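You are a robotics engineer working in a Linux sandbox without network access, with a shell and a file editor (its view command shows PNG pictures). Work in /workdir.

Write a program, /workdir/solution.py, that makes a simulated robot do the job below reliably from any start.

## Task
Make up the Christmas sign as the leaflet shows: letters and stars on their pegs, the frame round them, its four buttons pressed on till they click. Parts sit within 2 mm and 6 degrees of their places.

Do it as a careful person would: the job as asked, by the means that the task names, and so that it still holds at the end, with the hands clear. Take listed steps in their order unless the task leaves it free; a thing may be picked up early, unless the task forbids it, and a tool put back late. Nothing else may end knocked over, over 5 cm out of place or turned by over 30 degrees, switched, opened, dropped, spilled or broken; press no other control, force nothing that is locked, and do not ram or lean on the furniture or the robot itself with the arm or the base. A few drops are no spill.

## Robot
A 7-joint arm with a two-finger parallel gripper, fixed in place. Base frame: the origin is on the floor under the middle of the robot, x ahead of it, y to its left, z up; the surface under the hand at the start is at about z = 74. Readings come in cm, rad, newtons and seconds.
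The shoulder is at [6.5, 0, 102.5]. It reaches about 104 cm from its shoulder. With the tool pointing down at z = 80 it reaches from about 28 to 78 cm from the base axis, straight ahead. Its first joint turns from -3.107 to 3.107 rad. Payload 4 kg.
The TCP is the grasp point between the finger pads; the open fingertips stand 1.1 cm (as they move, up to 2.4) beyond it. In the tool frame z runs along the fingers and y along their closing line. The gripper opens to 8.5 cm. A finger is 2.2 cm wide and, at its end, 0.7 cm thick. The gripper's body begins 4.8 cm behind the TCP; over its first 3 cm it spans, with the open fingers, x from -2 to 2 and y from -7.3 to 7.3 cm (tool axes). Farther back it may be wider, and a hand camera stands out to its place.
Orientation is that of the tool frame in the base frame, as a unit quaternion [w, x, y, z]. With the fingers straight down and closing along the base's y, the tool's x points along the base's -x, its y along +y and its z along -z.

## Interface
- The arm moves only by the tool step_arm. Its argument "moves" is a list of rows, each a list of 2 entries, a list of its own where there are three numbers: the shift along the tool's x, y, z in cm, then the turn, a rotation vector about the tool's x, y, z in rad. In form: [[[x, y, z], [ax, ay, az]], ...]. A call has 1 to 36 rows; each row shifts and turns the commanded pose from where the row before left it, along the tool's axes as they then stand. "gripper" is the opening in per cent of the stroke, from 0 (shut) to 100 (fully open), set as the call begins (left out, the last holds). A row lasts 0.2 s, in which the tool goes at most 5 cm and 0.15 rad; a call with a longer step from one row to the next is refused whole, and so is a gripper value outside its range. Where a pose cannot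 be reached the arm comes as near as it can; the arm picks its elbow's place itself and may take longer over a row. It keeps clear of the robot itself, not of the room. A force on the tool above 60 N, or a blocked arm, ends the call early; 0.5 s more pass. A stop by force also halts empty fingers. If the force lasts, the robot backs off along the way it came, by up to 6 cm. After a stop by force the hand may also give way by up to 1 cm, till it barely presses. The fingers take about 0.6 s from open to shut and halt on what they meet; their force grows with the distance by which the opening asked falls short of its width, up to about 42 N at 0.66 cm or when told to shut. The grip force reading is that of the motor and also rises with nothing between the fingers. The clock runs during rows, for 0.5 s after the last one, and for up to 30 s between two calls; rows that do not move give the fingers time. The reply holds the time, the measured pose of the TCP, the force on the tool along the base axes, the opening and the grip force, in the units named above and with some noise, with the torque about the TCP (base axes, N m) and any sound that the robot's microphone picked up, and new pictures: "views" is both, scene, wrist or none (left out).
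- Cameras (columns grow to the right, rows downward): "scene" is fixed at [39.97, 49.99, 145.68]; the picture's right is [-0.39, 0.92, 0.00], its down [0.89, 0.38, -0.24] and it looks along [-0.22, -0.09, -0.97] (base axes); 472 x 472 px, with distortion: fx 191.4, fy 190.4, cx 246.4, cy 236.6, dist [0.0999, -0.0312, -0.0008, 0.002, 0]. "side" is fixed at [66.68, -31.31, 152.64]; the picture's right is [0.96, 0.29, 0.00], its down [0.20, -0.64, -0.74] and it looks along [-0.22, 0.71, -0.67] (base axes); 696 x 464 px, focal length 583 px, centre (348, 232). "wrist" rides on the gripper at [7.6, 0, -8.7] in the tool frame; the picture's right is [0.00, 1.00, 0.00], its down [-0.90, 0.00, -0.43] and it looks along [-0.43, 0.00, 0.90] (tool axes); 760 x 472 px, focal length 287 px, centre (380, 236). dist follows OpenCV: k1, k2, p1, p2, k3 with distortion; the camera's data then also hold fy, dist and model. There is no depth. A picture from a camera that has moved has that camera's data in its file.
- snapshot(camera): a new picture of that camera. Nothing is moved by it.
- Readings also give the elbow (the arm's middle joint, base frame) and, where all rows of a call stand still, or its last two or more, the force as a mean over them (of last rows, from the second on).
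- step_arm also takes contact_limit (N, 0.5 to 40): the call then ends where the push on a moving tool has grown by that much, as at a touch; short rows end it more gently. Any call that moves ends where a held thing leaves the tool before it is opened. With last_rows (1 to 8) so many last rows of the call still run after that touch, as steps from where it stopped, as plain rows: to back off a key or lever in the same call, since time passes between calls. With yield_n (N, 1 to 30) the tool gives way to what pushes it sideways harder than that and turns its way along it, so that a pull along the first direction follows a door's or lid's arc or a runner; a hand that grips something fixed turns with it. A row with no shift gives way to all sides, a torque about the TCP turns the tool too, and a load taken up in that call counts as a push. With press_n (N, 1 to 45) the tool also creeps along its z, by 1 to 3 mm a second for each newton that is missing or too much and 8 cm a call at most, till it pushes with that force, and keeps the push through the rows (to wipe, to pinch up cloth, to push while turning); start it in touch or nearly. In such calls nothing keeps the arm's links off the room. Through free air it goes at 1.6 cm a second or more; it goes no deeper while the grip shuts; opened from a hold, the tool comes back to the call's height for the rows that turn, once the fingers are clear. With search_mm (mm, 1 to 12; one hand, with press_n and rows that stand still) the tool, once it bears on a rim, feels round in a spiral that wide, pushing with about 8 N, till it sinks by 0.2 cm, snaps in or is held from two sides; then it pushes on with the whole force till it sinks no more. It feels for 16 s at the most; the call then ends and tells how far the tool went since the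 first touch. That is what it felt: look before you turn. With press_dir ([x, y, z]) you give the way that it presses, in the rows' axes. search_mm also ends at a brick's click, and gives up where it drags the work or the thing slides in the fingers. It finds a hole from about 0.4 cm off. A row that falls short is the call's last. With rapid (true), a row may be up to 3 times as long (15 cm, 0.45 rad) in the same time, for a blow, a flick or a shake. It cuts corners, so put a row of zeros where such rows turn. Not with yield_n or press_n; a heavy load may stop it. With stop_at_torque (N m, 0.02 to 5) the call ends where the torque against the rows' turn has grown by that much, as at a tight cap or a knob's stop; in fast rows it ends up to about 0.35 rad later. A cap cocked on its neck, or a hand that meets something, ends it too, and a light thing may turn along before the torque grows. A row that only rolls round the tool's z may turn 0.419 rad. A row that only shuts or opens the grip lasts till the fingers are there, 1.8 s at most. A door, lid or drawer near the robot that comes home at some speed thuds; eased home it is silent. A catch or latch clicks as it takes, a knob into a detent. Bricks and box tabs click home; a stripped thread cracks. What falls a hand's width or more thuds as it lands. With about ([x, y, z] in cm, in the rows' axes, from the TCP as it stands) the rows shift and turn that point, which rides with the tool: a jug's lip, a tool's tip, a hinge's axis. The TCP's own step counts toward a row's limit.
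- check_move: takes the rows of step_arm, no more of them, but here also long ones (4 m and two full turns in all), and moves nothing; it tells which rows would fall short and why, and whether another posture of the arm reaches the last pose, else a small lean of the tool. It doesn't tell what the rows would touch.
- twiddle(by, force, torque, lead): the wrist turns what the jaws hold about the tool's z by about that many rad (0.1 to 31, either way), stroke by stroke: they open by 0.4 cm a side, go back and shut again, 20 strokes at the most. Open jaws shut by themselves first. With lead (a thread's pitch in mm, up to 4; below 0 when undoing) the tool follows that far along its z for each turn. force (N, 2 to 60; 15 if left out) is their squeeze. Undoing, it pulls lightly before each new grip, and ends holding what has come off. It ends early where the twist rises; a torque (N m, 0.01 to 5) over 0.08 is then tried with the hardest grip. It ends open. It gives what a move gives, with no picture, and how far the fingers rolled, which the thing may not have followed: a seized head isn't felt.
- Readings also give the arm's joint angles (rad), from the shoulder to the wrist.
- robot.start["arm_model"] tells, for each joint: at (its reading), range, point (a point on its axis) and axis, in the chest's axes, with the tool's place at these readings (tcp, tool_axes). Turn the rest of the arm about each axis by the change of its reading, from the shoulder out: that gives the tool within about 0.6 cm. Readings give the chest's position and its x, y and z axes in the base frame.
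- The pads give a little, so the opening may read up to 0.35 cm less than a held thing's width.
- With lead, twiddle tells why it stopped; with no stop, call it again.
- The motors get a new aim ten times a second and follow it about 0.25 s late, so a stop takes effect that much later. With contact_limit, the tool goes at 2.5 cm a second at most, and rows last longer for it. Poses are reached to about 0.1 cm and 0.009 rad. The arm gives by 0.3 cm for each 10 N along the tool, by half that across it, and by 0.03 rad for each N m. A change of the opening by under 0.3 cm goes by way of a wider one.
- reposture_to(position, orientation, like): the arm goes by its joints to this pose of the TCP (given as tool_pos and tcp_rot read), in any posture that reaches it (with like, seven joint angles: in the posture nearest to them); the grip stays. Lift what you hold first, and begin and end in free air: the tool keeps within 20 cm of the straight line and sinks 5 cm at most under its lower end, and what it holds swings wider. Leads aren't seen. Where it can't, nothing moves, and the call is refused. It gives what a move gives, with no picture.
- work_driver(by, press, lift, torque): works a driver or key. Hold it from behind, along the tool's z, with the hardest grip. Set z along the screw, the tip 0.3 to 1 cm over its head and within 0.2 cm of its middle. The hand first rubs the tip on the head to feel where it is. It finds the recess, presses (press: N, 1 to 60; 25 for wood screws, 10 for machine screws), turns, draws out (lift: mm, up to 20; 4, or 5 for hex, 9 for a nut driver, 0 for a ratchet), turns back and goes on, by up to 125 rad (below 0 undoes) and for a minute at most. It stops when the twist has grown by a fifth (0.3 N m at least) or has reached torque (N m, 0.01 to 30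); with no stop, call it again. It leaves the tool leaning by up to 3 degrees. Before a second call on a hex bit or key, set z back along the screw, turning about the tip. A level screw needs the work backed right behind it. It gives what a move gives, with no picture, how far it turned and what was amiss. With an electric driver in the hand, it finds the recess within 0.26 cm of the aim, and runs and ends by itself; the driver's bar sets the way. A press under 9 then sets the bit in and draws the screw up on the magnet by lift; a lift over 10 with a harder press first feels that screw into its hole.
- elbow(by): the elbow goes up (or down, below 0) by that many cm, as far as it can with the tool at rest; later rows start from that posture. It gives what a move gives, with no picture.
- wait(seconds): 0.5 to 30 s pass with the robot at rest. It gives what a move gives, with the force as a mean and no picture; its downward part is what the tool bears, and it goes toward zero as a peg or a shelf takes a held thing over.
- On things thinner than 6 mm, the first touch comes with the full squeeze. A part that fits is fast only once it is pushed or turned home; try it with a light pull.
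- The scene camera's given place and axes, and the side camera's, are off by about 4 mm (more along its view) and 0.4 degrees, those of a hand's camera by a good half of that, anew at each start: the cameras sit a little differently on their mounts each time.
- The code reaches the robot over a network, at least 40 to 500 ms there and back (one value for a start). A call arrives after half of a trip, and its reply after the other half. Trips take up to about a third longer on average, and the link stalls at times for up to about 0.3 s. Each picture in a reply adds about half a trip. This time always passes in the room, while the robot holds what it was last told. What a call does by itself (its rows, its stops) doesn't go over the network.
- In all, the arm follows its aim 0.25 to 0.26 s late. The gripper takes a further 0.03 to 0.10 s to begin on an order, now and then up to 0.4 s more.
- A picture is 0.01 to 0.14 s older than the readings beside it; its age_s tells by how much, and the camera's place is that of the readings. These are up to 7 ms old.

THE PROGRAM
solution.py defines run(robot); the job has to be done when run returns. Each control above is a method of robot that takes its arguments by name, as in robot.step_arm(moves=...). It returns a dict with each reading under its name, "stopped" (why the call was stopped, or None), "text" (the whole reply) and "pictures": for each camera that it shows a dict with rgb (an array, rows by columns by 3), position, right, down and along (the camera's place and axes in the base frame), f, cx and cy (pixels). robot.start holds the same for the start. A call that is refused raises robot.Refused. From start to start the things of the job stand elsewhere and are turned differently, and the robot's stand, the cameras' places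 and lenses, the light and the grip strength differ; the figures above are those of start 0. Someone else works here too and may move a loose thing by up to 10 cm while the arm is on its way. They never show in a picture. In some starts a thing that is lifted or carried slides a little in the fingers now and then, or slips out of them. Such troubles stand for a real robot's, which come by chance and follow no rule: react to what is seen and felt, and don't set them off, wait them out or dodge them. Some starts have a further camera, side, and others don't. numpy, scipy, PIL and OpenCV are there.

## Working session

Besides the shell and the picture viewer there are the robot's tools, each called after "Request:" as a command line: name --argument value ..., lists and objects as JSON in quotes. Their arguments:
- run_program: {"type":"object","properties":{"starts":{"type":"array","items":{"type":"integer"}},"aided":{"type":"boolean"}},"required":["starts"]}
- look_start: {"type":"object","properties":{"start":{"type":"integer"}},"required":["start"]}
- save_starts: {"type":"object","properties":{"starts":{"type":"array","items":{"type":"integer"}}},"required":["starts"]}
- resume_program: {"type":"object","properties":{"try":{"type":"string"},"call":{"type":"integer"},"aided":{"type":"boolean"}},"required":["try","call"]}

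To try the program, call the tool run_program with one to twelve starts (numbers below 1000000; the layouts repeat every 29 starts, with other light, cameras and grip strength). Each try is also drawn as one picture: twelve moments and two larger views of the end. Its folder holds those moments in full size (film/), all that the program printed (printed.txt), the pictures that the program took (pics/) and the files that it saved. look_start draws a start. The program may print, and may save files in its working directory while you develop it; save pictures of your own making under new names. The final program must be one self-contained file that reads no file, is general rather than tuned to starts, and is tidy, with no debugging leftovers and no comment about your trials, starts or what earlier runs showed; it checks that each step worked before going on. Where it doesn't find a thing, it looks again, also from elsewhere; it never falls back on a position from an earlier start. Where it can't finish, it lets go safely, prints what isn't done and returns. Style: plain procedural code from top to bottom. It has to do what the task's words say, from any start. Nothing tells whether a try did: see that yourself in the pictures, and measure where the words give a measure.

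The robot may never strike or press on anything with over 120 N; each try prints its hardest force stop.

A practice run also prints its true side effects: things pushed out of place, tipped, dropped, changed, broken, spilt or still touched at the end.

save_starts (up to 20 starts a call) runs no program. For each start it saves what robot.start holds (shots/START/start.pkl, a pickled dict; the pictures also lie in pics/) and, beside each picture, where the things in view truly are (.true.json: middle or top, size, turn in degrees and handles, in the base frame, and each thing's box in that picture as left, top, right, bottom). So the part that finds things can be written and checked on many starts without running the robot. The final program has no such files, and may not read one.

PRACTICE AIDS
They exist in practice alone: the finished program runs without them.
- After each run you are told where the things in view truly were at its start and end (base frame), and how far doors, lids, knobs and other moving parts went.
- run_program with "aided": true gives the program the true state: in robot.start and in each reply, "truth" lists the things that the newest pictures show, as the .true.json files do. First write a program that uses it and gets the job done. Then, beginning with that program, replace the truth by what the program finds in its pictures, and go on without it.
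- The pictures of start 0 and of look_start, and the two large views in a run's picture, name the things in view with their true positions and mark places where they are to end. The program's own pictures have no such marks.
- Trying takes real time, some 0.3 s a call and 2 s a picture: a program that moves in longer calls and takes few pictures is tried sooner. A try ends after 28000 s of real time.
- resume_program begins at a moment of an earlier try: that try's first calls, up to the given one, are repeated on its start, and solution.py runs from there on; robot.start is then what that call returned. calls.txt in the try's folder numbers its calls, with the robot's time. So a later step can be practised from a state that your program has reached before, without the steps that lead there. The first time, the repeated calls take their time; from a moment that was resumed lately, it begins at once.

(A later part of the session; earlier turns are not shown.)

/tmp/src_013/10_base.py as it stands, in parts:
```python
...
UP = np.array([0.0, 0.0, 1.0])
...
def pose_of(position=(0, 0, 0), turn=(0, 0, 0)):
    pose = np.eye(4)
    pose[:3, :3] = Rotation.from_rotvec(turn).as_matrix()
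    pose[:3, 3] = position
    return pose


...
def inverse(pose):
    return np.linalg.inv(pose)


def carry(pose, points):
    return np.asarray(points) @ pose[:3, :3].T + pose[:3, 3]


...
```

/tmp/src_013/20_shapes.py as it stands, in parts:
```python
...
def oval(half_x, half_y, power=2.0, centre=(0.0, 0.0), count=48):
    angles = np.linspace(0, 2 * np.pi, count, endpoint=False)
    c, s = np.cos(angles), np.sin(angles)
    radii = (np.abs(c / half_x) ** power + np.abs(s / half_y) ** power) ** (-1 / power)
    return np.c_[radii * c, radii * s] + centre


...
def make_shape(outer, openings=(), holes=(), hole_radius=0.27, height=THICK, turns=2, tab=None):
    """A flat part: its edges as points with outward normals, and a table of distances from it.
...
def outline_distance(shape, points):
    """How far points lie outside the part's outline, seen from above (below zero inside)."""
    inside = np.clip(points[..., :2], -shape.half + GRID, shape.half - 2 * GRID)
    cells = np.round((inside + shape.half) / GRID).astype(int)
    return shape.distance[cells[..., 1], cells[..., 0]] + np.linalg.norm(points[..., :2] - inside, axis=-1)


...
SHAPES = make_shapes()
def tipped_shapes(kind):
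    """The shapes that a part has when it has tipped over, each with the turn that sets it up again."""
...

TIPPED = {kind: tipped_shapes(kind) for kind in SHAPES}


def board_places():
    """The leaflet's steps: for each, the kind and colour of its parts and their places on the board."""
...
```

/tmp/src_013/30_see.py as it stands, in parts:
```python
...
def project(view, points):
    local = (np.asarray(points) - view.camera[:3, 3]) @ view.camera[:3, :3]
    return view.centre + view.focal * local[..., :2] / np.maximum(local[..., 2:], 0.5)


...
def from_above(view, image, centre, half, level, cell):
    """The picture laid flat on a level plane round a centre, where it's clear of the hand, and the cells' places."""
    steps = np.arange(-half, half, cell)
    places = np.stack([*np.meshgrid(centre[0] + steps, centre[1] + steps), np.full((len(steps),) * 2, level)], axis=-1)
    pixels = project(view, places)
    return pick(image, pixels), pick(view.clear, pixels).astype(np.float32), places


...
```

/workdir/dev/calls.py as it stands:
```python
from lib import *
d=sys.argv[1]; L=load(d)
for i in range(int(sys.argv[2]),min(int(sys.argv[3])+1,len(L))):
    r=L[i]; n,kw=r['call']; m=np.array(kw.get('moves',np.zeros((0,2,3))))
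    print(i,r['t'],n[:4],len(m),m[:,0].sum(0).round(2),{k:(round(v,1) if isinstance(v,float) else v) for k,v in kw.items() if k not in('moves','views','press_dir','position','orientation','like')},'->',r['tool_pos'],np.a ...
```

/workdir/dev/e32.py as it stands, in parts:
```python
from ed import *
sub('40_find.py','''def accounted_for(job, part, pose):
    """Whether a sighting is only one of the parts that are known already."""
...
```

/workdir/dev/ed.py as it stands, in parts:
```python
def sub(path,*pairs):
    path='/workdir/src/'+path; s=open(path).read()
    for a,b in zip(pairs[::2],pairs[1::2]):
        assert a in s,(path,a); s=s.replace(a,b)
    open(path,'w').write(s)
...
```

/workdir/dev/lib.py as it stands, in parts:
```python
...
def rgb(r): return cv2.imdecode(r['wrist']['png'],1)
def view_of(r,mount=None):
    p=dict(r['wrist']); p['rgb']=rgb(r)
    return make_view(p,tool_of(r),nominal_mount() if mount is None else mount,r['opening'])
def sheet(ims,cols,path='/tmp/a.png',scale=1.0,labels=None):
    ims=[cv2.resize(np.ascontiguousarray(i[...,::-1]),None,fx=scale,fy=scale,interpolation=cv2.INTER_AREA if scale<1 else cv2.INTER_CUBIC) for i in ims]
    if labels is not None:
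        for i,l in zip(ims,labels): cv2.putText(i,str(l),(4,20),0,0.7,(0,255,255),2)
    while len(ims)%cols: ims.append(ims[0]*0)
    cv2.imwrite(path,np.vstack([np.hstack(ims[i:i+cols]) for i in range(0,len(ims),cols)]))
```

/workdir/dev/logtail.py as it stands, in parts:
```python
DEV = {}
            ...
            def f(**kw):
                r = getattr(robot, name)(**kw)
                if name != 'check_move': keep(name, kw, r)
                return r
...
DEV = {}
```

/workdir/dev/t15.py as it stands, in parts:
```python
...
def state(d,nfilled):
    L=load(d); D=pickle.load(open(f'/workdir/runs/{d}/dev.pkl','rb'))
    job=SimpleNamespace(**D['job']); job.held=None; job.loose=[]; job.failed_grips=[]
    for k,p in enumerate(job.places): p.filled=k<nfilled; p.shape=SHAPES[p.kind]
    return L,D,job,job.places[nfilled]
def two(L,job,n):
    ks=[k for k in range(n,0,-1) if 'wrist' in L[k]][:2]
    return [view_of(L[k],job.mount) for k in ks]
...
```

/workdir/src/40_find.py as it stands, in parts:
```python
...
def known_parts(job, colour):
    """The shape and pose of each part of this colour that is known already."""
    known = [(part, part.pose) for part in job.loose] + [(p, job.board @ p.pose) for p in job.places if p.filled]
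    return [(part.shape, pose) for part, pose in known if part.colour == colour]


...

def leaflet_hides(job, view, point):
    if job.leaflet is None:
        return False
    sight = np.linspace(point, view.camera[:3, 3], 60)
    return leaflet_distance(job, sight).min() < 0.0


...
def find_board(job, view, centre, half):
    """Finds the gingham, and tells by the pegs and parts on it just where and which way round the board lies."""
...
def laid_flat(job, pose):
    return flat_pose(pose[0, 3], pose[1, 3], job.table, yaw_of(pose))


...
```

Request:
run_program --starts '[21,23,26,27]'

```text
start 21: the program ran to its end; ended at 1941 s after 500 calls; force stops 0; side effects: none; picture: runs/015_start21/film.png
truly, at the start (base frame, cm): gingham peg board middle [50.4, 45.6, 75.9], turned -51.0 degrees; thick red h middle [61.7, 22.4, 74.6], turned -35.0 degrees; thick red o middle [28.8, 71.0, 74.6], turned 134.0 degrees; thick green h middle [32.4, 61.4, 74.6], turned 134.0 degrees; thick green o middle [52.0, 14.3, 74.6], turned 129.0 degrees; thick white h middle [18.2, 48.4, 74.6], turned -157.0 degrees; thick white o middle [66.9, 27.3, 74.6], turned -38.0 degrees; thick star middle [36.0, 74.6, 74.6], turned -38.0 degrees; thick star middle [72.6, 32.8, 74.6], turned 147.0 degrees; long frame strip middle [36.9, 29.4, 74.6], turned -45.0 degrees; short frame strip middle [39.8, 61.4, 74.6], turned 46.0 degrees; long frame strip middle [37.4, 36.2, 74.6], turned -49.0 degrees; short frame strip middle [62.0, 31.3, 74.6], turned 45.0 degrees; corner button middle [36.0, 65.9, 74.7], turned -77.0 degrees; corner button middle [51.3, 22.9, 74.7], turned -95.0 degrees; corner button middle [25.2, 64.9, 74.7], turned 46.0 degrees
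truly, at the end (base frame, cm): gingham peg board middle [50.5, 45.5, 75.9], turned -50.0 degrees; thick red h middle [47.8, 54.3, 76.4], turned -50.0 degrees; thick red o middle [51.0, 50.5, 76.4], turned 130.0 degrees; thick green h middle [55.5, 45.1, 76.4], turned 130.0 degrees; thick green o middle [58.7, 41.3, 76.4], turned -50.0 degrees; thick white h middle [46.2, 45.1, 76.4], turned -50.0 degrees; thick white o middle [49.4, 41.3, 76.4], turned 130.0 degrees; thick star middle [53.3, 36.8, 76.4], turned 21.0 degrees; thick star middle [42.1, 49.6, 76.4], turned 166.0 degrees; long frame strip middle [57.1, 51.0, 76.4], turned 130.0 degrees; short frame strip middle [42.1, 55.5, 76.4], turned 40.0 degrees; long frame strip middle [43.9, 39.9, 76.4], turned -50.0 degrees; short frame strip middle [58.9, 35.5, 76.4], turned 40.0 degrees; corner button middle [35.5, 50.0, 77.8], turned -171.0 degrees; corner button middle [48.7, 61.0, 77.8], turned 60.0 degrees; corner button middle [49.1, 55.4, 77.2], turned 61.0 degrees
Not done: red button
real 2437 cpu 442

start 23: the program ran to its end; ended at 1080 s after 356 calls; force stops 0; side effects: none; picture: runs/015_start23/film.png
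truly, at the start (base frame, cm): gingham peg board middle [46.6, 40.4, 75.9], turned -43.0 degrees; thick red h middle [61.9, 19.2, 74.6], turned -110.0 degrees; thick red o middle [6.6, 49.7, 74.6], turned 36.0 degrees; thick green h middle [28.8, 59.3, 74.6], turned 21.0 degrees; thick green o middle [55.0, 10.4, 74.6], turned 34.0 degrees; thick white h middle [19.8, 55.3, 74.6], turned -96.0 degrees; thick white o middle [66.7, 25.7, 74.6], turned 168.0 degrees; thick star middle [37.0, 61.3, 74.6], turned -129.0 degrees; thick star middle [76.0, 36.2, 74.6], turned 94.0 degrees; long frame strip middle [33.0, 26.7, 74.6], turned -43.0 degrees; short frame strip middle [20.5, 45.1, 74.6], turned 37.0 degrees; long frame strip middle [38.6, 29.0, 74.6], turned -43.0 degrees; short frame strip middle [60.9, 30.1, 74.6], turned 48.0 degrees; corner button middle [28.5, 67.8, 74.7], turned 116.0 degrees; corner button middle [45.2, 12.4, 74.7], turned 62.0 degrees; corner button middle [49.1, 55.9, 74.7], turned 172.0 degrees
truly, at the end (base frame, cm): gingham peg board middle [46.8, 40.7, 75.9], turned -42.0 degrees; thick red h middle [43.0, 49.1, 76.4], turned -42.0 degrees; thick red o middle [46.6, 45.7, 76.4], turned 138.0 degrees; thick green h middle [51.8, 41.0, 76.4], turned -43.0 degrees; thick green o middle [55.5, 37.7, 76.4], turned 138.0 degrees; thick white h middle [42.5, 39.7, 76.4], turned 138.0 degrees; thick white o middle [46.2, 36.4, 76.4], turned 138.0 degrees; thick star middle [37.9, 43.7, 76.4], turned 173.0 degrees; thick star middle [50.6, 32.2, 76.4], turned 102.0 degrees; long frame strip middle [40.9, 34.3, 76.4], turned -42.0 degrees; short frame strip middle [56.4, 31.9, 76.4], turned 48.0 degrees; long frame strip middle [52.6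, 47.1, 76.4], turned -42.0 degrees; short frame strip middle [37.1, 49.5, 76.4], turned 48.0 degrees; corner button middle [50.7, 25.5, 77.8], turned 168.0 degrees; corner button middle [42.9, 55.9, 77.8], turned -33.0 degrees; corner button middle [62.3, 38.2, 77.8], turned -96.0 degrees
The sign is made up.
real 1548 cpu 184

start 26: the program ran to its end; ended at 977 s after 376 calls; force stops 0; side effects: none; picture: runs/015_start26/film.png
truly, at the start (base frame, cm): gingham peg board middle [46.6, 43.4, 75.9], turned 136.0 degrees; thick red h middle [57.8, 17.7, 74.6], turned -19.0 degrees; thick red o middle [16.2, 43.0, 74.6], turned -157.0 degrees; thick green h middle [33.8, 66.6, 74.6], turned -144.0 degrees; thick green o middle [54.7, 7.1, 74.6], turned -154.0 degrees; thick white h middle [23.3, 68.6, 74.6], turned 167.0 degrees; thick white o middle [67.4, 29.8, 74.6], turned 163.0 degrees; thick star middle [28.9, 59.9, 74.6], turned -177.0 degrees; thick star middle [77.5, 37.3, 74.6], turned 45.0 degrees; long frame strip middle [34.9, 23.8, 74.6], turned -45.0 degrees; short frame strip middle [34.1, 55.8, 74.6], turned 47.0 degrees; long frame strip middle [35.5, 29.3, 74.6], turned -43.0 degrees; short frame strip middle [56.5, 28.0, 74.6], turned 46.0 degrees; corner button middle [24.2, 44.3, 74.7], turned 125.0 degrees; corner button middle [72.0, 24.3, 74.7], turned -44.0 degrees; corner button middle [34.5, 36.8, 74.7], turned -2.0 degrees
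truly, at the end (base frame, cm): gingham peg board middle [46.4, 43.4, 75.9], turned 136.0 degrees; thick red h middle [50.1, 35.0, 76.4], turned 137.0 degrees; thick red o middle [46.5, 38.4, 76.4], turned 137.0 degrees; thick green h middle [41.4, 43.2, 76.4], turned -44.0 degrees; thick green o middle [37.8, 46.6, 76.4], turned 137.0 degrees; thick white h middle [50.7, 44.3, 76.4], turned -43.0 degrees; thick white o middle [47.1, 47.7, 76.4], turned -44.0 degrees; thick star middle [55.3, 39.8, 76.4], turned -152.0 degrees; thick star middle [42.4, 52.1, 76.4], turned 64.0 degrees; long frame strip middle [40.5, 37.1, 76.4], turned 136.0 degrees; short frame strip middle [36.9, 52.5, 76.4], turned 47.0 degrees; long frame strip middle [52.3, 49.7, 76.4], turned 136.0 degrees; short frame strip middle [55.9, 34.4, 76.4], turned 46.0 degrees; corner button middle [61.8, 40.6, 77.8], turned -99.0 degrees; corner button middle [42.8, 58.7, 77.8], turned -137.0 degrees; corner button middle [50.0, 28.1, 77.8], turned 11.0 degrees
The sign is made up.
real 1342 cpu 156

start 27: the program ran to its end; ended at 837 s after 301 calls; force stops 0; side effects: none; picture: runs/015_start27/film.png
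truly, at the start (base frame, cm): gingham peg board middle [46.4, 50.7, 75.9], turned -44.0 degrees; thick red h middle [58.7, 25.5, 74.6], turned -39.0 degrees; thick red o middle [12.6, 58.1, 74.6], turned -62.0 degrees; thick green h middle [26.9, 66.7, 74.6], turned -23.0 degrees; thick green o middle [45.3, 22.0, 74.6], turned -55.0 degrees; thick white h middle [22.1, 52.0, 74.6], turned -41.0 degrees; thick white o middle [65.9, 29.7, 74.6], turned -174.0 degrees; thick star middle [37.8, 77.3, 74.6], turned -31.0 degrees; thick star middle [77.5, 37.9, 74.6], turned 7.0 degrees; long frame strip middle [31.7, 35.4, 74.6], turned -47.0 degrees; short frame strip middle [33.9, 63.6, 74.6], turned -135.0 degrees; long frame strip middle [34.9, 38.9, 74.6], turned -42.0 degrees; short frame strip middle [56.2, 34.2, 74.6], turned 52.0 degrees; corner button middle [34.6, 70.4, 74.7], turned 108.0 degrees; corner button middle [31.6, 28.8, 74.7], turned -134.0 degrees; corner button middle [17.6, 62.6, 74.7], turned 52.0 degrees
truly, at the end (base frame, cm): gingham peg board middle [46.4, 51.0, 75.9], turned -44.0 degrees; thick red h middle [42.7, 59.4, 76.4], turned 136.0 degrees; thick red o middle [46.3, 56.0, 76.4], turned -44.0 degrees; thick green h middle [51.4, 51.2, 76.4], turned -43.0 degrees; thick green o middle [55.0, 47.7, 76.4], turned 136.0 degrees; thick white h middle [42.1, 50.1, 76.4], turned -44.0 degrees; thick white o middle [45.7, 46.7, 76.4], turned -44.0 degrees; thick star middle [37.8, 54.2, 76.4], turned -115.0 degrees; thick star middle [50.1, 42.6, 76.4], turned 29.0 degrees; long frame strip middle [52.4, 57.2, 76.4], turned -44.0 degrees; short frame strip middle [55.9, 41.9, 76.4], turned -134.0 degrees; long frame strip middle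 [40.4, 44.7, 76.4], turned 136.0 degrees; short frame strip middle [36.9, 60.0, 76.4], turned 46.0 degrees; corner button middle [49.9, 35.7, 77.8], turned 120.0 degrees; corner button middle [31.0, 53.8, 77.8], turned -173.0 degrees; corner button middle [61.8, 48.1, 77.8], turned 135.0 degrees
The sign is made up.
real 1213 cpu 137
```

```bash
cd /workdir && dev/log.sh 015_start21 015_start23 015_start26 015_start27
```

```text
== 015_start21
   resync 13 0.6 0.004
green H t 176.8 cost 0.7 0.0 grip [1.4 0.  2.4] [ 0. -0.  0.] [ 0.7  1.1 -0.2  0.8 -0.1  1
SLIP 46 H [-19.7  -2.2   5.5]
green H: the part slipped out of the fingers
   found 51 False [35.97 60.48 74.89] 0.32 0.84
yellow star t 390.5 cost 0.5 0.0 grip [-0.7 -0.9  2.6] [0.94 0.24 0.  ] [ 0.9  0.9 -0.1  1
   pregrasp 116 0.61 [0.019 0.003]
SLIP 121 star [-22.4   6.9   5.5]
yellow star: the part slipped out of the fingers
   found 127 False [37.77 65.26 74.  ] 0.0 0.73
brown long strip t 460.6 cost 1.7 0.0 grip [-6.8  0.   2.8] [ 3.14 -0.15  0.  ] [ 0.5  0.9
SLIP 149 long strip [ 2.9 -7.9  7.3]
brown long strip: the part slipped out of the fingers
   found 153 False [46.76 38.86 75.8 ] 0.0 0.88
brown long strip t 498.9 cost 7.0 2.6 grip [-7.2 -0.   2.9] [3.14 0.6  0.  ] [ 0.   0.6 -0.7  1.4 -0.   0.9  1. ]
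brown long strip t 562.0 cost 1.1 0.0 grip [8.  0.  2.7] [ 0. -0.  0.] [ 0.6  1.3 -0.1  0.
SLIP 178 long strip [ -0.5 -11.4   7.4]
brown long strip: the part slipped out of the fingers
   found 183 False [41.11 38.95 74.  ] 0.0 0.98
brown long strip t 595.4 cost 10.5 9.5 grip [6.5 0.  2.7] [ 0. -0.  0.] [ 1.7  0.4  0.6  1.8  0.3  0.8 -1.3]
   drag 183 [-2.1 -2.1  0. ] [0.  0.  3.6] [ 0.68 -0.    0.  ]
   stop 186 stopped in row 8: the force on the tool changed by as much as was asked; the commanded pos False [0.1 0.6 1. ]
   dragged [-0.6, 0.3, 3.0] [-2.05 -1.93  0.01]
brown long strip: it lay too near other things for a grip
   resync 190 0.5 0.007
   found 191 False [39.18 37.   74.  ] 0.0 0.99
brown long strip t 629.0 cost 1.1 0.0 grip [8.  0.  2.7] [ 0. -0.  0.] [ 0.1  0.3 -0.3  1.
   verify 208 0.92 [ 0.11 -0.07 -0.28] [0.037 0.011 0.008]
brown short strip t 681.7 cost 0.4 0.0 grip [0.  0.  2.7] [ 0. -0.  0.] [ 1.7  0.4  0.6  1
   poke 224 [0.09 0.11 0.24] [-1.3  0.5  8. ] [ 0.17 -0.21  0.04]
brown short strip: the strip's near end missed its post
   far end 1.71 0.3
brown short strip: the strip's far end missed its post
   poke 237 [-0.07 -0.07  0.31] [-1.5 -0.4  3.1] [-0.16  0.16  0.  ]
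   far end 2.7 1.5
brown short strip: the strip's far end missed its post
   put down 240 0.3 [19.6 50.2 77.2] [ 0.93 -0.18 -0.  ]
   stop 242 stopped in row 12: the force on the tool changed by as much as was asked; the commanded po False [0.7 0.3 1.5]
   found 246 False [19.31 50.03 74.  ] 0.0 0.97
brown short strip t 829.5 cost 0.9 0.0 grip [-0.7  0.   2.9] [0.   0.36 0.  ] [ 1.2  1.1  
SLIP 272 short strip [15.7  0.1  6.9]
brown short strip: the part slipped out of the fingers
   found 288 1.8 [60.44 33.13 74.  ] 0.0 0.97
brown short strip t 912.2 cost 4.5 2.0 grip [ 0.5 -0.   3.7] [3.14 0.24 0.  ] [ 1.4  0.7  0.9  1.5 -0.2  0.8 -0.8]
   put down 294 1.0 [15.9 49.7 77.1] [ 1.1   0.17 -0.81]
   found 300 False [17.36 49.17 74.  ] 0.0 0.98
red button t 1011.3 cost 0.9 0.0 grip [0.3 0.1 2.9] [ 0.39 -0.15  0.  ] [ 0.8  1.   0.4  1
   poke 334 [0.04 0.13 0.38] [-0.4 -0.5  3.4] [-0.02  0.   -0.01]
red button: the part missed its pegs
red button t 1082.1 cost 0.5 0.0 grip [0.  0.  2.8] [ 1.18 -0.    0.  ] [ 1.   1.3  0.3  0
SLIP 351 button [-8.8  5.3  5.5]
red button: the part slipped out of the fingers
   found 372 1.6 [35.42 66.37 73.69] 0.18 0.66
red button t 1286.9 cost 0.9 0.6 grip [0.  0.  2.8] [ 2.75 -0.    0.  ] [ 0.6  1.3 -0.4  0
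   pregrasp 388 1.0 [0.872 0.21 ]
red button: the part lies otherwise than it seemed
red button t 1294.2 cost 0.9 0.3 grip [ 0.2 -0.1  2.9] [2.75 0.12 0.  ] [ 1.1  1.3 -0.4  0
   stop 395 stopped in row 21: the held thing left the tool; the commanded pose is now the measured on False [ 0.7  0.4 -0.6]
red button: the part slipped out of the fingers
   found 399 False [36.05 61.17 74.  ] 0.0 1.0
red button t 1366.3 cost 11.7 6.4 grip [ 0.9 -0.   2.8] [3.14 0.7  0.  ] [ 1.   0.9 -0.1  1.3  0.1  1.  -0.8]
   pregrasp 413 0.0 [0. 0.]
red button: the part isn't where it was
   resync 439 0.64 0.006
red button: no such part is in sight and within reach
red button: no such part is in sight and within reach
The red button could not be mounted.
Not done: red button
== 015_start23
   resync 21 0.57 0.006
white H t 255.4 cost 0.5 0.0 grip [1.4 0.  2.4] [ 0. -0.  0.] [ 0.5  1.  -0.4  1.1  0.4  1
SLIP 78 H [-19.6  -4.7   5.3]
white H: the part slipped out of the fingers
   found 84 False [30.5  53.22 74.01] 0.0 1.0
white H t 288.4 cost 0.9 0.0 grip [-1.4  0.   2.4] [ 3.14 -0.    0.  ] [ 2.   0.7  0.9  1.
   pregrasp 86 0.08 [0.235 0.238]
white H: the fingers didn't close on the part
   found 93 False [27.72 60.92 74.01] 0.0 1.0
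yellow star t 423.2 cost 0.9 0.0 grip [-0.8 -1.1  2.7] [0.94 0.36 0.  ] [ 1.   0.8  0.   1
   pregrasp 136 0.6 [0.098 0.003]
brown long strip t 451.6 cost 1.8 0.0 grip [5.3 0.  2.8] [0.   0.24 0.  ] [ 0.1  0.8 -0.5 
SLIP 154 long strip [  1.9 -14.2   7.4]
brown long strip: the part slipped out of the fingers
   found 158 False [38.46 29.17 74.01] 0.0 0.96
brown long strip t 535.3 cost 1.9 0.6 grip [4.4 0.  2.7] [ 0. -0.  0.] [ 0.7  1.1 -0.2  0.
brown long strip: the part slipped out of the fingers
   stop 181 stopped in row 1: the held thing left the tool; the commanded pose is now the measured one False [ 0.   0.  -0.3]
   found 183 False [32.79 26.58 74.01] 0.0 0.99
brown long strip t 559.4 cost 1.0 0.0 grip [5.8 0.  2.7] [ 0. -0.  0.] [ 1.1  0.2  0.3  1.
SLIP 190 long strip [ -1.5 -12.8   7.5]
brown long strip: the part slipped out of the fingers
   found 194 1.8 [36.69 31.12 75.03] 0.17 0.91
brown long strip t 608.7 cost 2.4 0.0 grip [0.  0.  3.5] [ 3.14 -0.    0.  ] [ 0.8  0.3  0
   put down 199 1.7 [34.8 28.5 76.9] [-0.75 -0.   -0.8 ]
   found 207 False [33.85 27.73 74.01] 0.0 0.99
brown short strip t 768.1 cost 0.3 0.0 grip [0.  0.  2.7] [ 0. -0.  0.] [ 1.   0.9  0.   1
   far end at last 2.02 [1.6 0.5 2.9] -0.01 0.9
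red button t 849.5 cost 0.6 0.0 grip [0.  0.  2.8] [ 1.18 -0.    0.  ] [ 1.2  1.1  0.5  0.
   in hand 287 0.48 [-0.07 -0.14  0.01] [ 0.    -0.    -0.007] | free 0.82 [0.04 0.1  0.37] [ 0.049 -0.037  0.111]
   insert True [0.03 0.04 0.21] [-1.8  1.   1.2] [0.06 0.05 0.01] 1.59
red button t 894.4 cost 0.0 0.0 grip [0.  0.  2.8] [ 1.57 -0.    0.  ] [ 0.6  1.1 -0.1  0.
   stop 303 stopped in row 16: the held thing left the tool; the commanded pose is now the measured on False [ 0.7  0.  -0.6]
red button: the part slipped out of the fingers
   found 307 1.6 [31.96 53.63 74.01] 0.0 0.97
red button t 927.7 cost 0.3 0.0 grip [0.  0.  2.8] [ 0.39 -0.    0.  ] [ 0.1  0.9 -1.   1.
   in hand 314 0.6 [-0.16 -0.06  0.01] [-0.    -0.     0.005] | free 0.95 [0.01 0.   0.22] [ 0.022 -0.079  0.087]
red button t 979.2 cost 3.1 0.0 grip [0.6 0.  2.9] [ 0.  -0.3  0. ] [ 1.3  0.8  0.6  1.6 -
   put down 330 0.8 [57.5 17.9 76.5] [1.37 0.9  0.  ]
   found 339 False [57.93 19.29 74.01] 0.0 1.0
red button t 1034.0 cost 0.1 0.0 grip [0.  0.  2.8] [ 0. -0.  0.] [ 1.4  0.9  1.1  1.9 -0.
The sign is made up.
== 015_start26
red H t 99.0 cost 0.6 0.0 grip [1.4 0.  2.4] [ 3.14 -0.    0.  ] [ 0.6  0.7  0.3  1.  -0.2
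SLIP 23 H [-23.5   9.4   5.6]
red H: the part slipped out of the fingers
   found 29 False [56.32 20.93 74.05] 0.0 1.0
red O t 179.3 cost 0.4 0.0 grip [0.  0.  2.4] [ 0. -0.  0.] [ 0.6  0.8 -0.2  1.4  0.2  0.9
SLIP 53 O [21.7 21.2  4.1]
red O: the part slipped out of the fingers
   found 58 False [16.21 42.93 74.05] 0.0 0.99
red O t 206.1 cost 0.4 0.0 grip [0.  0.  2.4] [ 0. -0.  0.] [ 0.6  0.5 -0.6  1.9  0.2  0.7
   pregrasp 59 0.0 [0. 0.]
red O: the part isn't where it was
   found 62 False [15.93 52.   74.05] 0.0 0.98
white H t 304.6 cost 0.8 0.0 grip [-1.4  0.   2.4] [ 3.14 -0.    0.  ] [ 1.3  0.9  0.6  1.
   pregrasp 102 0.45 [0.047 0.001]
yellow star t 396.7 cost 5.6 4.8 grip [0.1 0.  2.7] [0.31 0.36 0.  ] [ 0.7  1.   0.1  1.  -0.1  1.1  1.1]
brown short strip t 509.4 cost 0.3 0.0 grip [0.8 0.  2.7] [ 0. -0.  0.] [ 0.8  1.1 -0.2  0
SLIP 194 short strip [14.4 -1.4  7. ]
brown short strip: the part slipped out of the fingers
   found 199 1.8 [35.37 55.1  74.05] 0.0 0.91
brown short strip t 574.3 cost 2.5 0.0 grip [-5.   0.   3.5] [ 0. -0.  0.] [ 0.7  0.9  0.3
   put down 227 0.7 [49.3 20.5 77. ] [ 0.25 -0.    0.8 ]
SLIP 228 short strip [16.2 -1.2  6.8]
brown short strip: the part slipped out of the fingers
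   found 233 1.8 [35.26 54.89 74.05] 0.0 0.96
brown short strip t 605.0 cost 2.5 0.0 grip [-5.   0.   3.5] [ 0. -0.  0.] [ 0.1  0.7 -0.9
   put down 239 0.7 [49.2 20.4 77. ] [ 0.25 -0.    0.8 ]
   found 246 1.8 [53.35 24.71 74.05] 0.0 0.98
brown short strip t 650.2 cost 2.0 0.0 grip [0.  0.  3.5] [ 0. -0.  0.] [-0.7  0.7 -1.1  1
   put down 253 0.7 [57.5 20.4 77. ] [ 0.19 -0.    0.8 ]
   found 260 False [57.43 21.46 74.05] 0.0 1.0
red button t 731.2 cost 0.1 0.0 grip [0.  0.  2.8] [ 0.39 -0.    0.  ] [ 1.1  0.9  0.1  1.
SLIP 285 button [-28.2  -2.    5.6]
red button: the part slipped out of the fingers
   found 290 1.6 [71.82 23.82 74.05] 0.0 0.93
red button t 817.8 cost 0.6 0.0 grip [0.  0.  2.8] [ 1.57 -0.    0.  ] [ 0.9  0.7 -0.2  1.
   stop 326 stopped in row 10: the held thing left the tool; the commanded pose is now the measured on False [ 1.6 -1.  -0.4]
red button: the part slipped out of the fingers
   found 330 False [25.07 44.94 74.05] 0.0 1.0
red button t 881.2 cost 3.2 0.0 grip [0.6 0.  2.9] [ 0.  -0.3  0. ] [ 0.5  1.2 -0.4  0.6  
   put down 350 0.9 [57.6 20.3 76.5] [1.76 0.9  0.  ]
   found 357 False [57.22 21.52 74.05] 0.0 1.0
red button t 922.2 cost 0.6 0.0 grip [0.  0.  2.8] [ 0. -0.  0.] [ 1.5  0.9  1.2  1.9 -0.7
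The sign is made up.
== 015_start27
red O t 150.3 cost 0.3 0.0 grip [0.  0.  2.4] [ 0. -0.  0.] [ 0.9  1.2 -0.5  0.6  0.4  1.4
   in hand 37 0.36 [-0.36  0.01  0.13] [ 0.     0.013 -0.004] | free 0.94 [-0.13 -0.    0.42] [-0.001  0.012  0.001]
   insert True [-0.02  0.03  0.2 ] [ 1.  -1.8  2.3] [-0.02 -0.06  0.  ] 4.93
green O t 200.4 cost 0.8 0.0 grip [ 0.2 -0.   2.5] [3.14 0.12 0.  ] [ 0.7  1.2 -0.5  0.7  
SLIP 59 O [ 19.1 -21.6   4. ]
green O: the part slipped out of the fingers
   found 64 False [45.3  21.95 73.98] 0.0 0.98
white H t 264.7 cost 0.7 0.0 grip [-1.4  0.   2.4] [ 0. -0.  0.] [ 0.6  1.2 -0.5  0.7  0.4
   in hand 82 0.48 [ 0.02  0.01 -0.  ] [-0.     0.002 -0.   ] | free 0.51 [-0.    0.01 -0.01] [-0.001  0.012  0.   ]
yellow star t 322.2 cost 0.8 0.0 grip [-0.8 -1.1  2.7] [0.94 0.36 0.  ] [ 0.7  1.  -0.4  1
   pregrasp 100 0.48 [0.103 0.004]
yellow star: the part isn't where it was
   found 103 False [37.7  77.06 73.98] 0.0 0.75
yellow star t 336.2 cost 0.9 0.0 grip [-0.8 -1.1  2.7] [0.94 0.36 0.  ] [ 1.5  1.2  0.3  0
   pregrasp 104 0.41 [0.056 0.005]
yellow star: the part isn't where it was
   found 107 False [77.49 37.67 73.98] 0.0 0.68
yellow star t 352.4 cost 1.4 0.0 grip [-0.8 -1.1  2.7] [0.94 0.36 0.  ] [ 0.9  1.2  0.6  0
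   verify 122 0.94 [-0.05 -0.14 -0.27] [-0.04   0.014  0.006]
yellow star t 386.0 cost 2.0 0.0 grip [-0.8 -1.1  2.7] [0.94 0.36 0.  ] [ 1.3  0.8  0.2  1
   pregrasp 123 0.41 [0.045 0.001]
brown long strip t 410.0 cost 1.9 0.0 grip [5.3 0.  2.8] [0.   0.24 0.  ] [ 0.3  0.9 -0.5 
SLIP 140 long strip [-0.7 -8.6  7.5]
brown long strip: the part slipped out of the fingers
   found 144 1.8 [41.34 46.44 75.78] 0.0 0.91
brown long strip t 443.1 cost 3.6 0.2 grip [-5.6  0.   3.7] [ 3.14 -0.3   0.  ] [ 1.7  0.6
   put down 150 1.7 [20.6 58.  77.1] [ 1.16 -0.21 -0.82]
   found 156 False [20.83 52.51 73.98] 0.0 0.98
brown long strip t 535.5 cost 1.0 0.0 grip [5.8 0.  2.7] [ 0. -0.  0.] [ 0.8  1.4 -0.3  0.
   far end 0.64 1.1
brown short strip t 576.9 cost 0.5 0.0 grip [0.  0.  2.7] [ 0. -0.  0.] [ 1.1  0.9  0.5  1
SLIP 195 short strip [10.6 -2.3  6.8]
brown short strip: the part slipped out of the fingers
   found 201 False [52.41 42.13 76.98] 0.0 0.92
red button t 761.7 cost 0.1 0.0 grip [0.  0.  2.8] [ 1.18 -0.    0.  ] [ 0.8  1.3  0.3  0.
   in hand 276 0.6 [-0.06 -0.14  0.01] [ 0.001  0.    -0.002] | free 0.85 [0.03 0.06 0.22] [ 0.07  -0.036  0.08 ]
red button t 792.5 cost 0.3 0.0 grip [-0.1 -0.2  2.9] [1.18 0.12 0.  ] [ 1.3  0.9  0.5  1.
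The sign is made up.
```

```bash
cd /workdir/dev && cat show.py lib.py | head -80; python3 calls.py 015_start21 349 358
```

```text
from lib import *
d=sys.argv[1]; L=load(d); D=pickle.load(open(f'/workdir/runs/{d}/dev.pkl','rb')); ims=[]; ids=[int(a) for a in sys.argv[2].split(',')]
mount=D['job']['mount']
crop=[int(a) for a in sys.argv[3].split(',')] if len(sys.argv)>3 else [0,760,0,472]
sc=float(sys.argv[4]) if len(sys.argv)>4 else 0.66
ids=[next(k for k in range(i,len(L)) if "wrist" in L[k]) for i in ids]
for i in ids:
    v=view_of(L[i],mount); im=cv2.resize(v.rgb.astype(np.uint8),None,fx=sc,fy=sc,interpolation=cv2.INTER_CUBIC if sc>1 else cv2.INTER_AREA)
    for n,kind,pose,_ in D.get('fits',[]):
        if n==i:
            e=seen_edges((SHAPES[kind] if isinstance(kind,str) else kind),'red',carry(inverse(pose),v.camera[:3,3]))[0]
            for u in (project(v,carry(pose,e))+0.5)*sc: cv2.circle(im,(int(u[0]),int(u[1])),0,(0,255,255),-1)
    ims.append(im[int(crop[2]*sc):int(crop[3]*sc),int(crop[0]*sc):int(crop[1]*sc)])
sheet(ims,max(1,min(len(ims),1540//ims[0].shape[1])),labels=ids)
import glob, pickle, time, sys
DEV={'n':0}
for _f in sorted(glob.glob('/workdir/src/*.py')): exec(compile(open(_f).read(),_f,'exec'))
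np.set_printoptions(precision=3,suppress=True,linewidth=200)
def load(d):
    L=pickle.load(open(f'/workdir/runs/{d}/log.pkl','rb'))
    return L
def tool_of(r):
    w,x,y,z=r['tcp_rot']; return pose_of(r['tool_pos'],Rotation.from_quat([x,y,z,w]).as_rotvec())
def rgb(r): return cv2.imdecode(r['wrist']['png'],1)
def view_of(r,mount=None):
    p=dict(r['wrist']); p['rgb']=rgb(r)
    return make_view(p,tool_of(r),nominal_mount() if mount is None else mount,r['opening'])
def sheet(ims,cols,path='/tmp/a.png',scale=1.0,labels=None):
    ims=[cv2.resize(np.ascontiguousarray(i[...,::-1]),None,fx=scale,fy=scale,interpolation=cv2.INTER_AREA if scale<1 else cv2.INTER_CUBIC) for i in ims]
    if labels is not None:
        for i,l in zip(ims,labels): cv2.putText(i,str(l),(4,20),0,0.7,(0,255,255),2)
    while len(ims)%cols: ims.append(ims[0]*0)
    cv2.imwrite(path,np.vstack([np.hstack(ims[i:i+cols]) for i in range(0,len(ims),cols)]))
349 1101.7 step 3 [0. 0. 0.] {'gripper': 0.0} -> [25.37, 64.94, 76.74] [ 1.333  0.005 -0.007] F [0.0, -0.2, -0.2] 1.57   
350 1103.2 step 3 [ 0.   0.  -2.5] {} -> [25.35, 64.92, 79.27] [ 1.333  0.005 -0.009] F [1.0, 0.3, 1.0] 1.57   
351 1107.4 step 15 [-11.14  21.61  -2.98] {} -> [48.81, 55.63, 82.21] [ 2.052 -0.002 -0.008] F [0.1, 0.0, -0.9] 1.57   
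352 1109.3 step 4 [-7.79  3.05  0.  ] {'gripper': 29.1} -> [55.75, 50.69, 82.39] [ 2.292 -0.004 -0.006] F [-0.6, 0.1, 0.9] 2.48   
353 1110.9 step 2 [0. 0. 0.] {'gripper': 0.0} -> [55.7, 50.66, 82.44] [ 2.292 -0.004 -0.006] F [-0.1, -0.9, 0.5] 0.0   
354 1112.5 step 3 [ 0.   0.  -2.4] {} -> [55.68, 50.54, 84.72] [ 2.292 -0.003 -0.008] F [0.1, -0.5, 0.0] 0.0   
355 1116.6 step 12 [-7.71 -2.74 -1.57] {'gripper': 100.0} -> [56.53, 42.25, 84.82] [ 1.637  0.451 -0.009] F [0.5, -0.3, 0.3] 8.54   PIC
356 1122.1 step 21 [  0.55 -11.26   0.27] {'gripper': 100.0} -> [47.15, 51.25, 84.65] [-0.039  0.458  0.001] F [0.1, -0.5, -0.6] 8.54   PIC
357 1126.1 elbo 0 [0. 0. 0.] {'by': 20} -> [47.17, 51.25, 84.66] [-0.04   0.458  0.003] F [-0.8, -0.2, 0.2] 8.54   
358 1130.0 step 14 [ 11.     5.54 -15.72] {'gripper': 100.0} -> [53.24, 47.2, 103.47] [ 0.792  0.306 -0.006] F [0.9, 0.9, 0.0] 8.54   PIC
```

```bash
cd /workdir/dev && python3 show.py 015_start21 355,356 0,760,0,472 1.0; cat t15.py
```

```text
from lib import *
def state(d,nfilled):
    L=load(d); D=pickle.load(open(f'/workdir/runs/{d}/dev.pkl','rb'))
    job=SimpleNamespace(**D['job']); job.held=None; job.loose=[]; job.failed_grips=[]
    for k,p in enumerate(job.places): p.filled=k<nfilled; p.shape=SHAPES[p.kind]
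    return L,D,job,job.places[nfilled]
def two(L,job,n):
    ks=[k for k in range(n,0,-1) if 'wrist' in L[k]][:2]
    return [view_of(L[k],job.mount) for k in ks]
if __name__=='__main__':
  for d,nf,ns in [('014_start27',10,[212,221,226]),('014_start27',11,[279,310,328]),('014_start24',13,[267,273,286,317]),('014_start21',9,[197]),('014_start21',8,[157]),('014_start24',10,[177]),('013_start16',11,[263])]:
    L,D,job,place=state(d,nf)
    for n in ns:
        old=[f[2] for f in D['fits'] if f[0]==n][0]; vs=two(L,job,n); t=time.time()
        fits=[f for f in (find_board(job,v,job.board[:3,3],10) for v in vs) if f is not None]
        if fits: job.board=laid_flat(job,fits[0].pose)
        o=find_stray(job,vs,place,old[:3,3],14)
        print(d,n,old[:3,3].round(1),'->',None if o is None else (o.shape.righting is not None and o.shape.height,o.pose[:3,3].round(2),float(round(slope_of(o.pose),2)),float(round(o.rating,2))),round(time.time()-t,1))
```

View /tmp/a.png

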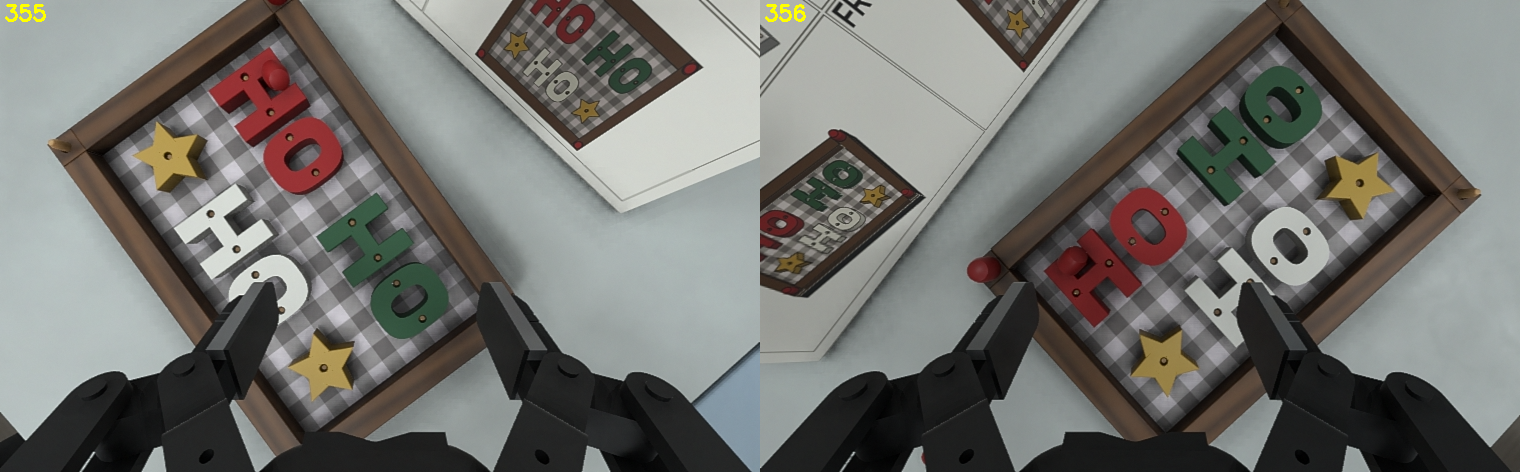

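```bash
cd /workdir/dev && cat > t16.py <<'E'
from t15 import *
L,D,job,place=state('015_start21',13)
ims=[]
for n in (355,356):
    v=view_of(L[n],job.mount)
    c=project(v,np.array([49.1,55.4,77.2])).astype(int)
    sl=np.s_[c[1]-50:c[1]+50,c[0]-60:c[0]+60]
    ims.append(v.rgb[sl].astype(np.uint8))
    r=cv2.GaussianBlur(v.rgb[...,0],(0,0),0.8); g=np.hypot(*np.gradient(np.log(r+10)))
    ims.append(np.repeat(np.clip(g[sl]*3000,0,255).astype(np.uint8)[...,None],3,2))
sheet(ims,4,scale=3.1)
E
python3 t16.py
```

```text
(no output)
```

View /tmp/a.png

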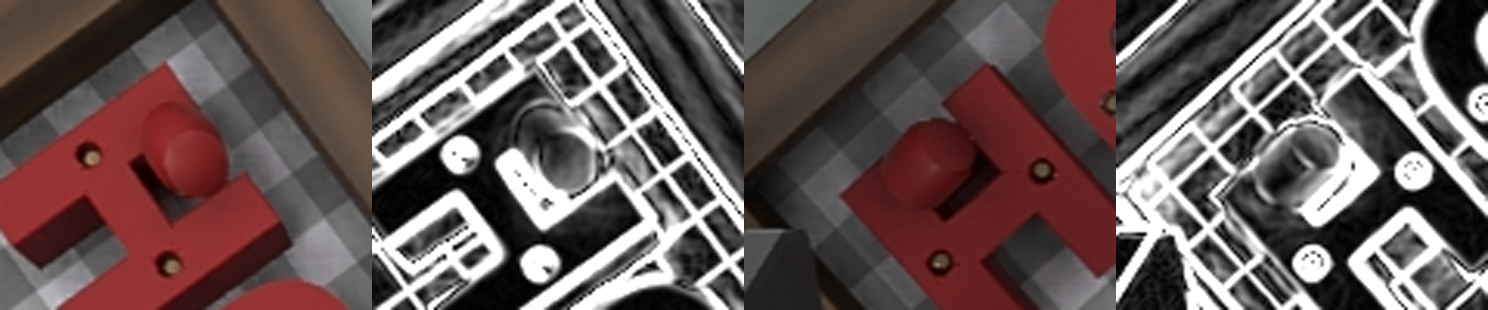

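```bash
cd /workdir/dev && cat ed.py; cat tiptail.py; cat > e33.py <<'E'
from ed import *
sub('20_shapes.py','''TIPPED = {kind: tipped_shapes(kind) for kind in SHAPES}
''','''TIPPED = {kind: tipped_shapes(kind) for kind in SHAPES}
LUMP = make_shape(oval(1.0, 1.0, count=24), height=1.6, turns=0)    # a button that lies there's no telling how
LUMP.righting = np.eye(4)
''')
sub('40_find.py','''def leaflet_hides(job, view, point):''','''def unexplained(job, view, colour):
    """A colour's map without what the known parts explain: their sides, and their tops where these are evenly lit."""
    image = view.maps[colour].copy()
    rows, columns = np.nonzero(image)
    rays = np.c_[(np.c_[columns, rows] - view.centre) / view.focal, np.ones(len(rows))] @ view.camera[:3, :3].T
    level = view.maps["white"][rows, columns]
    for shape, pose in known_parts(job, colour):
        eye, ways = carry(inverse(pose), view.camera[:3, 3]), rays @ pose[:3, :3]
        gaps = [outline_distance(shape, eye + ways * (z - eye[2]) / ways[:, 2:]) for z in np.linspace(shape.height, 0, 7)]
        top = (gaps[0] < -0.1) & (shape.radius > 2)
        uneven = top & (np.abs(level - np.median(level[top] if top.any() else 0)) > 0.25)
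        explained = (np.min(gaps, axis=0) < 0.12) & ~uneven
        image[rows[explained], columns[explained]] = 0
    return image


def find_lump(job, views, place):
    """A button-sized patch of colour on the board that no known part explains, or None."""
    images, cell, best = [unexplained(job, view, place.colour) for view in views], 0.12, (0.25, None)
    disc = cv2.getStructuringElement(cv2.MORPH_ELLIPSE, (13, 13)).astype(np.float32)
    for floor in (1.8, 2.4, 3.0):
        flats = [from_above(view, image, job.board[:3, 3], 17, job.table + floor + 0.8, cell)
                 for view, image in zip(views, images)]
        places = flats[0][2]
        filled = cv2.filter2D(np.prod([image for image, _, _ in flats], axis=0), -1, disc / disc.sum())
        filled *= outline_distance(SHAPES["board"], carry(inverse(job.board), places)) < 0
        peak = np.unravel_index(filled.argmax(), filled.shape)
        if DEV.get('verbose'): print('      lump', floor, places[peak].round(2), filled[peak].round(2))  #DBG
        if filled[peak] > best[0]:
            best = filled[peak], pose_of(places[peak] - 0.8 * UP)
    if best[1] is None:
        return None
    return SimpleNamespace(kind=place.kind, colour=place.colour, shape=LUMP, fresh=True, pose=best[1], rating=0.7)


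def leaflet_hides(job, view, point):''')
E
PYTHONPATH=.:$PYTHONPATH python3 e33.py; cat > t16.py <<'E'
from t15 import *
DEV['verbose']=1
for d,nf,ns in [('015_start21',13,[356]),('014_start24',13,[267,273,286,317]),('015_start27',16,[1000])]:
    L,D,job,place=state(d,min(nf,15)); ims=[]
    if nf==16: job.places[15].filled=True
    for n in ns:
        vs=two(L,job,min(n,len(L)-1)); t=time.time()
        DEV['verbose']=0
        fits=[f for f in (find_board(job,v,job.board[:3,3],10) for v in vs) if f is not None]
        if fits: job.board=laid_flat(job,fits[0].pose)
        DEV['verbose']=1
        o=find_lump(job,vs,place); print(d,n,[f[2][:3,3].round(2) for f in D['fits'] if f[0]==n][:1],time.time()-t)
        if n==356:
          for v in vs:
            c=project(v,np.array([49.1,55.4,77.2])).astype(int)
            sl=np.s_[c[1]-50:c[1]+50,c[0]-60:c[0]+60]
            ims.append(v.rgb[sl].astype(np.uint8)); ims.append(np.repeat((unexplained(job,v,'red')[sl]*255).astype(np.uint8)[...,None],3,2))
          sheet(ims,4,scale=3.1)
E
python3 t16.py | grep -v 'board fit'
```

```text
def sub(path,*pairs):
    path='/workdir/src/'+path; s=open(path).read()
    for a,b in zip(pairs[::2],pairs[1::2]):
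        assert a in s,(path,a); s=s.replace(a,b)
    open(path,'w').write(s)
def cut(path,a,b,new):
    path='/workdir/src/'+path; s=open(path).read(); i=s.index(a); j=s.index(b,i) if b else len(s)
    open(path,'w').write(s[:i]+new+s[j:])


_fill = fill
def fill(job, place):
    if place.kind in ('H', 'O', 'star'): return
    DEV['count'] = DEV.get('count', -1) + 1
    if DEV['count'] in (1, 3, 7): return _fill(job, place)
    if DEV['count'] in (0, 4):
        az = azimuth_of(job.board[:3, 3])
        travel(job, pose_from_polar([az, 46, 92, -0.95, 0.45, 0]))
        send(job, in_short_steps(job.aim, polar_path([polar_of(job.aim), np.array([az, 44, 90, 0, 0.8, 0]), np.array([az, 48, 90, 1.1, 0.7, 0])], 4.0)), rest=2)
        print('FLIP', job.reply['joint angles'])
        if DEV['count'] == 4:
            send(job, in_short_steps(job.aim, polar_path([polar_of(job.aim), np.array([az, 52, 86, 0.7, 0.0, 0]), np.array([az, 55, 84, -1.3, 0.0, 0])], 4.0)), rest=2)
            print('STUCK', job.reply['joint angles'])
    def drop(job):
        del DEV['after_pick']
        held = job.held
        up = SimpleNamespace(**vars(held.shape))
        up.righting = pose_of(turn=(1.08, 0, 0)) if held.kind != 'button' else pose_of(turn=(0, -1.15, 0))
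        if DEV['count'] == 6:
            spot = job.board @ pose_of((2, 1, 0))
            travel(job, tool_pose(spot[:3, 3] + 8 * UP, azimuth_of(spot[:3, 3]), 0.5))
            job.lost_at, job.held = carry(job.tool, held.in_hand[:3, 3]), None
            send(job, [], rest=3, opening=4.0)
        elif held.kind == 'button':
            spot = min(job.spots, key=lambda s: abs(np.linalg.norm((s[:3, 3] - SHOULDER)[:2]) - 66) + 5 * max(4 - clearance(job, s[None, :3, 3] + UP), 0))
            travel(job, tool_pose(spot[:3, 3] + 5 * UP, azimuth_of(spot[:3, 3]) + 0.8, tool_angles(job.tool)[1] + 1.0))
            lower(job, 2.5, 0.3, 3)
            job.lost_at, job.held = carry(job.tool, held.in_hand[:3, 3]), None
            send(job, [], rest=3, opening=2.4)
        else:
            rise(job, 7.0)
            go_straight(job, job.aim @ pose_of(turn=(0.8 * (1 if DEV['count'] else -1), 0, 0)), 1.0, rest=2)
            job.lost_at, job.held = carry(job.tool, held.in_hand[:3, 3]), None
            send(job, [], rest=3, opening=4.0)
        raise Trouble('DROPPED ON PURPOSE')
    DEV['after_pick'] = drop
    _fill(job, place)
def check_sign(job): pass
      lump 1.8 [49.46 54.97 76.6 ] 0.62
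      lump 2.4 [49.58 54.73 77.2 ] 0.55
      lump 3.0 [49.82 54.37 77.8 ] 0.27
015_start21 356 [] 2.77249813079834
      lump 1.8 [55.53 41.23 76.65] 0.59
      lump 2.4 [55.53 41.23 77.25] 0.61
      lump 3.0 [55.53 41.35 77.85] 0.47
014_start24 267 [array([55.47, 41.23, 75.85])] 2.7754945755004883
      lump 1.8 [55.64 41.33 76.65] 0.44
      lump 2.4 [55.52 41.21 77.25] 0.44
      lump 3.0 [55.4  41.21 77.85] 0.34
014_start24 273 [array([55.67, 41.23, 75.85])] 3.247664451599121
      lump 1.8 [55.52 41.23 76.65] 0.5
      lump 2.4 [55.52 41.23 77.25] 0.53
      lump 3.0 [55.4  41.23 77.85] 0.43
014_start24 286 [array([55.56, 41.53, 76.17])] 3.446901798248291
      lump 1.8 [56.11 41.24 76.65] 0.47
      lump 2.4 [55.99 41.24 77.25] 0.5
      lump 3.0 [55.99 41.12 77.85] 0.43
014_start24 317 [array([56.01, 41.25, 75.85])] 3.47981858253479
      lump 1.8 [41.49 60.41 76.58] 0.09
      lump 2.4 [41.49 60.41 77.18] 0.1
      lump 3.0 [41.25 59.93 77.78] 0.07
015_start27 1000 [] 3.1701066493988037
```

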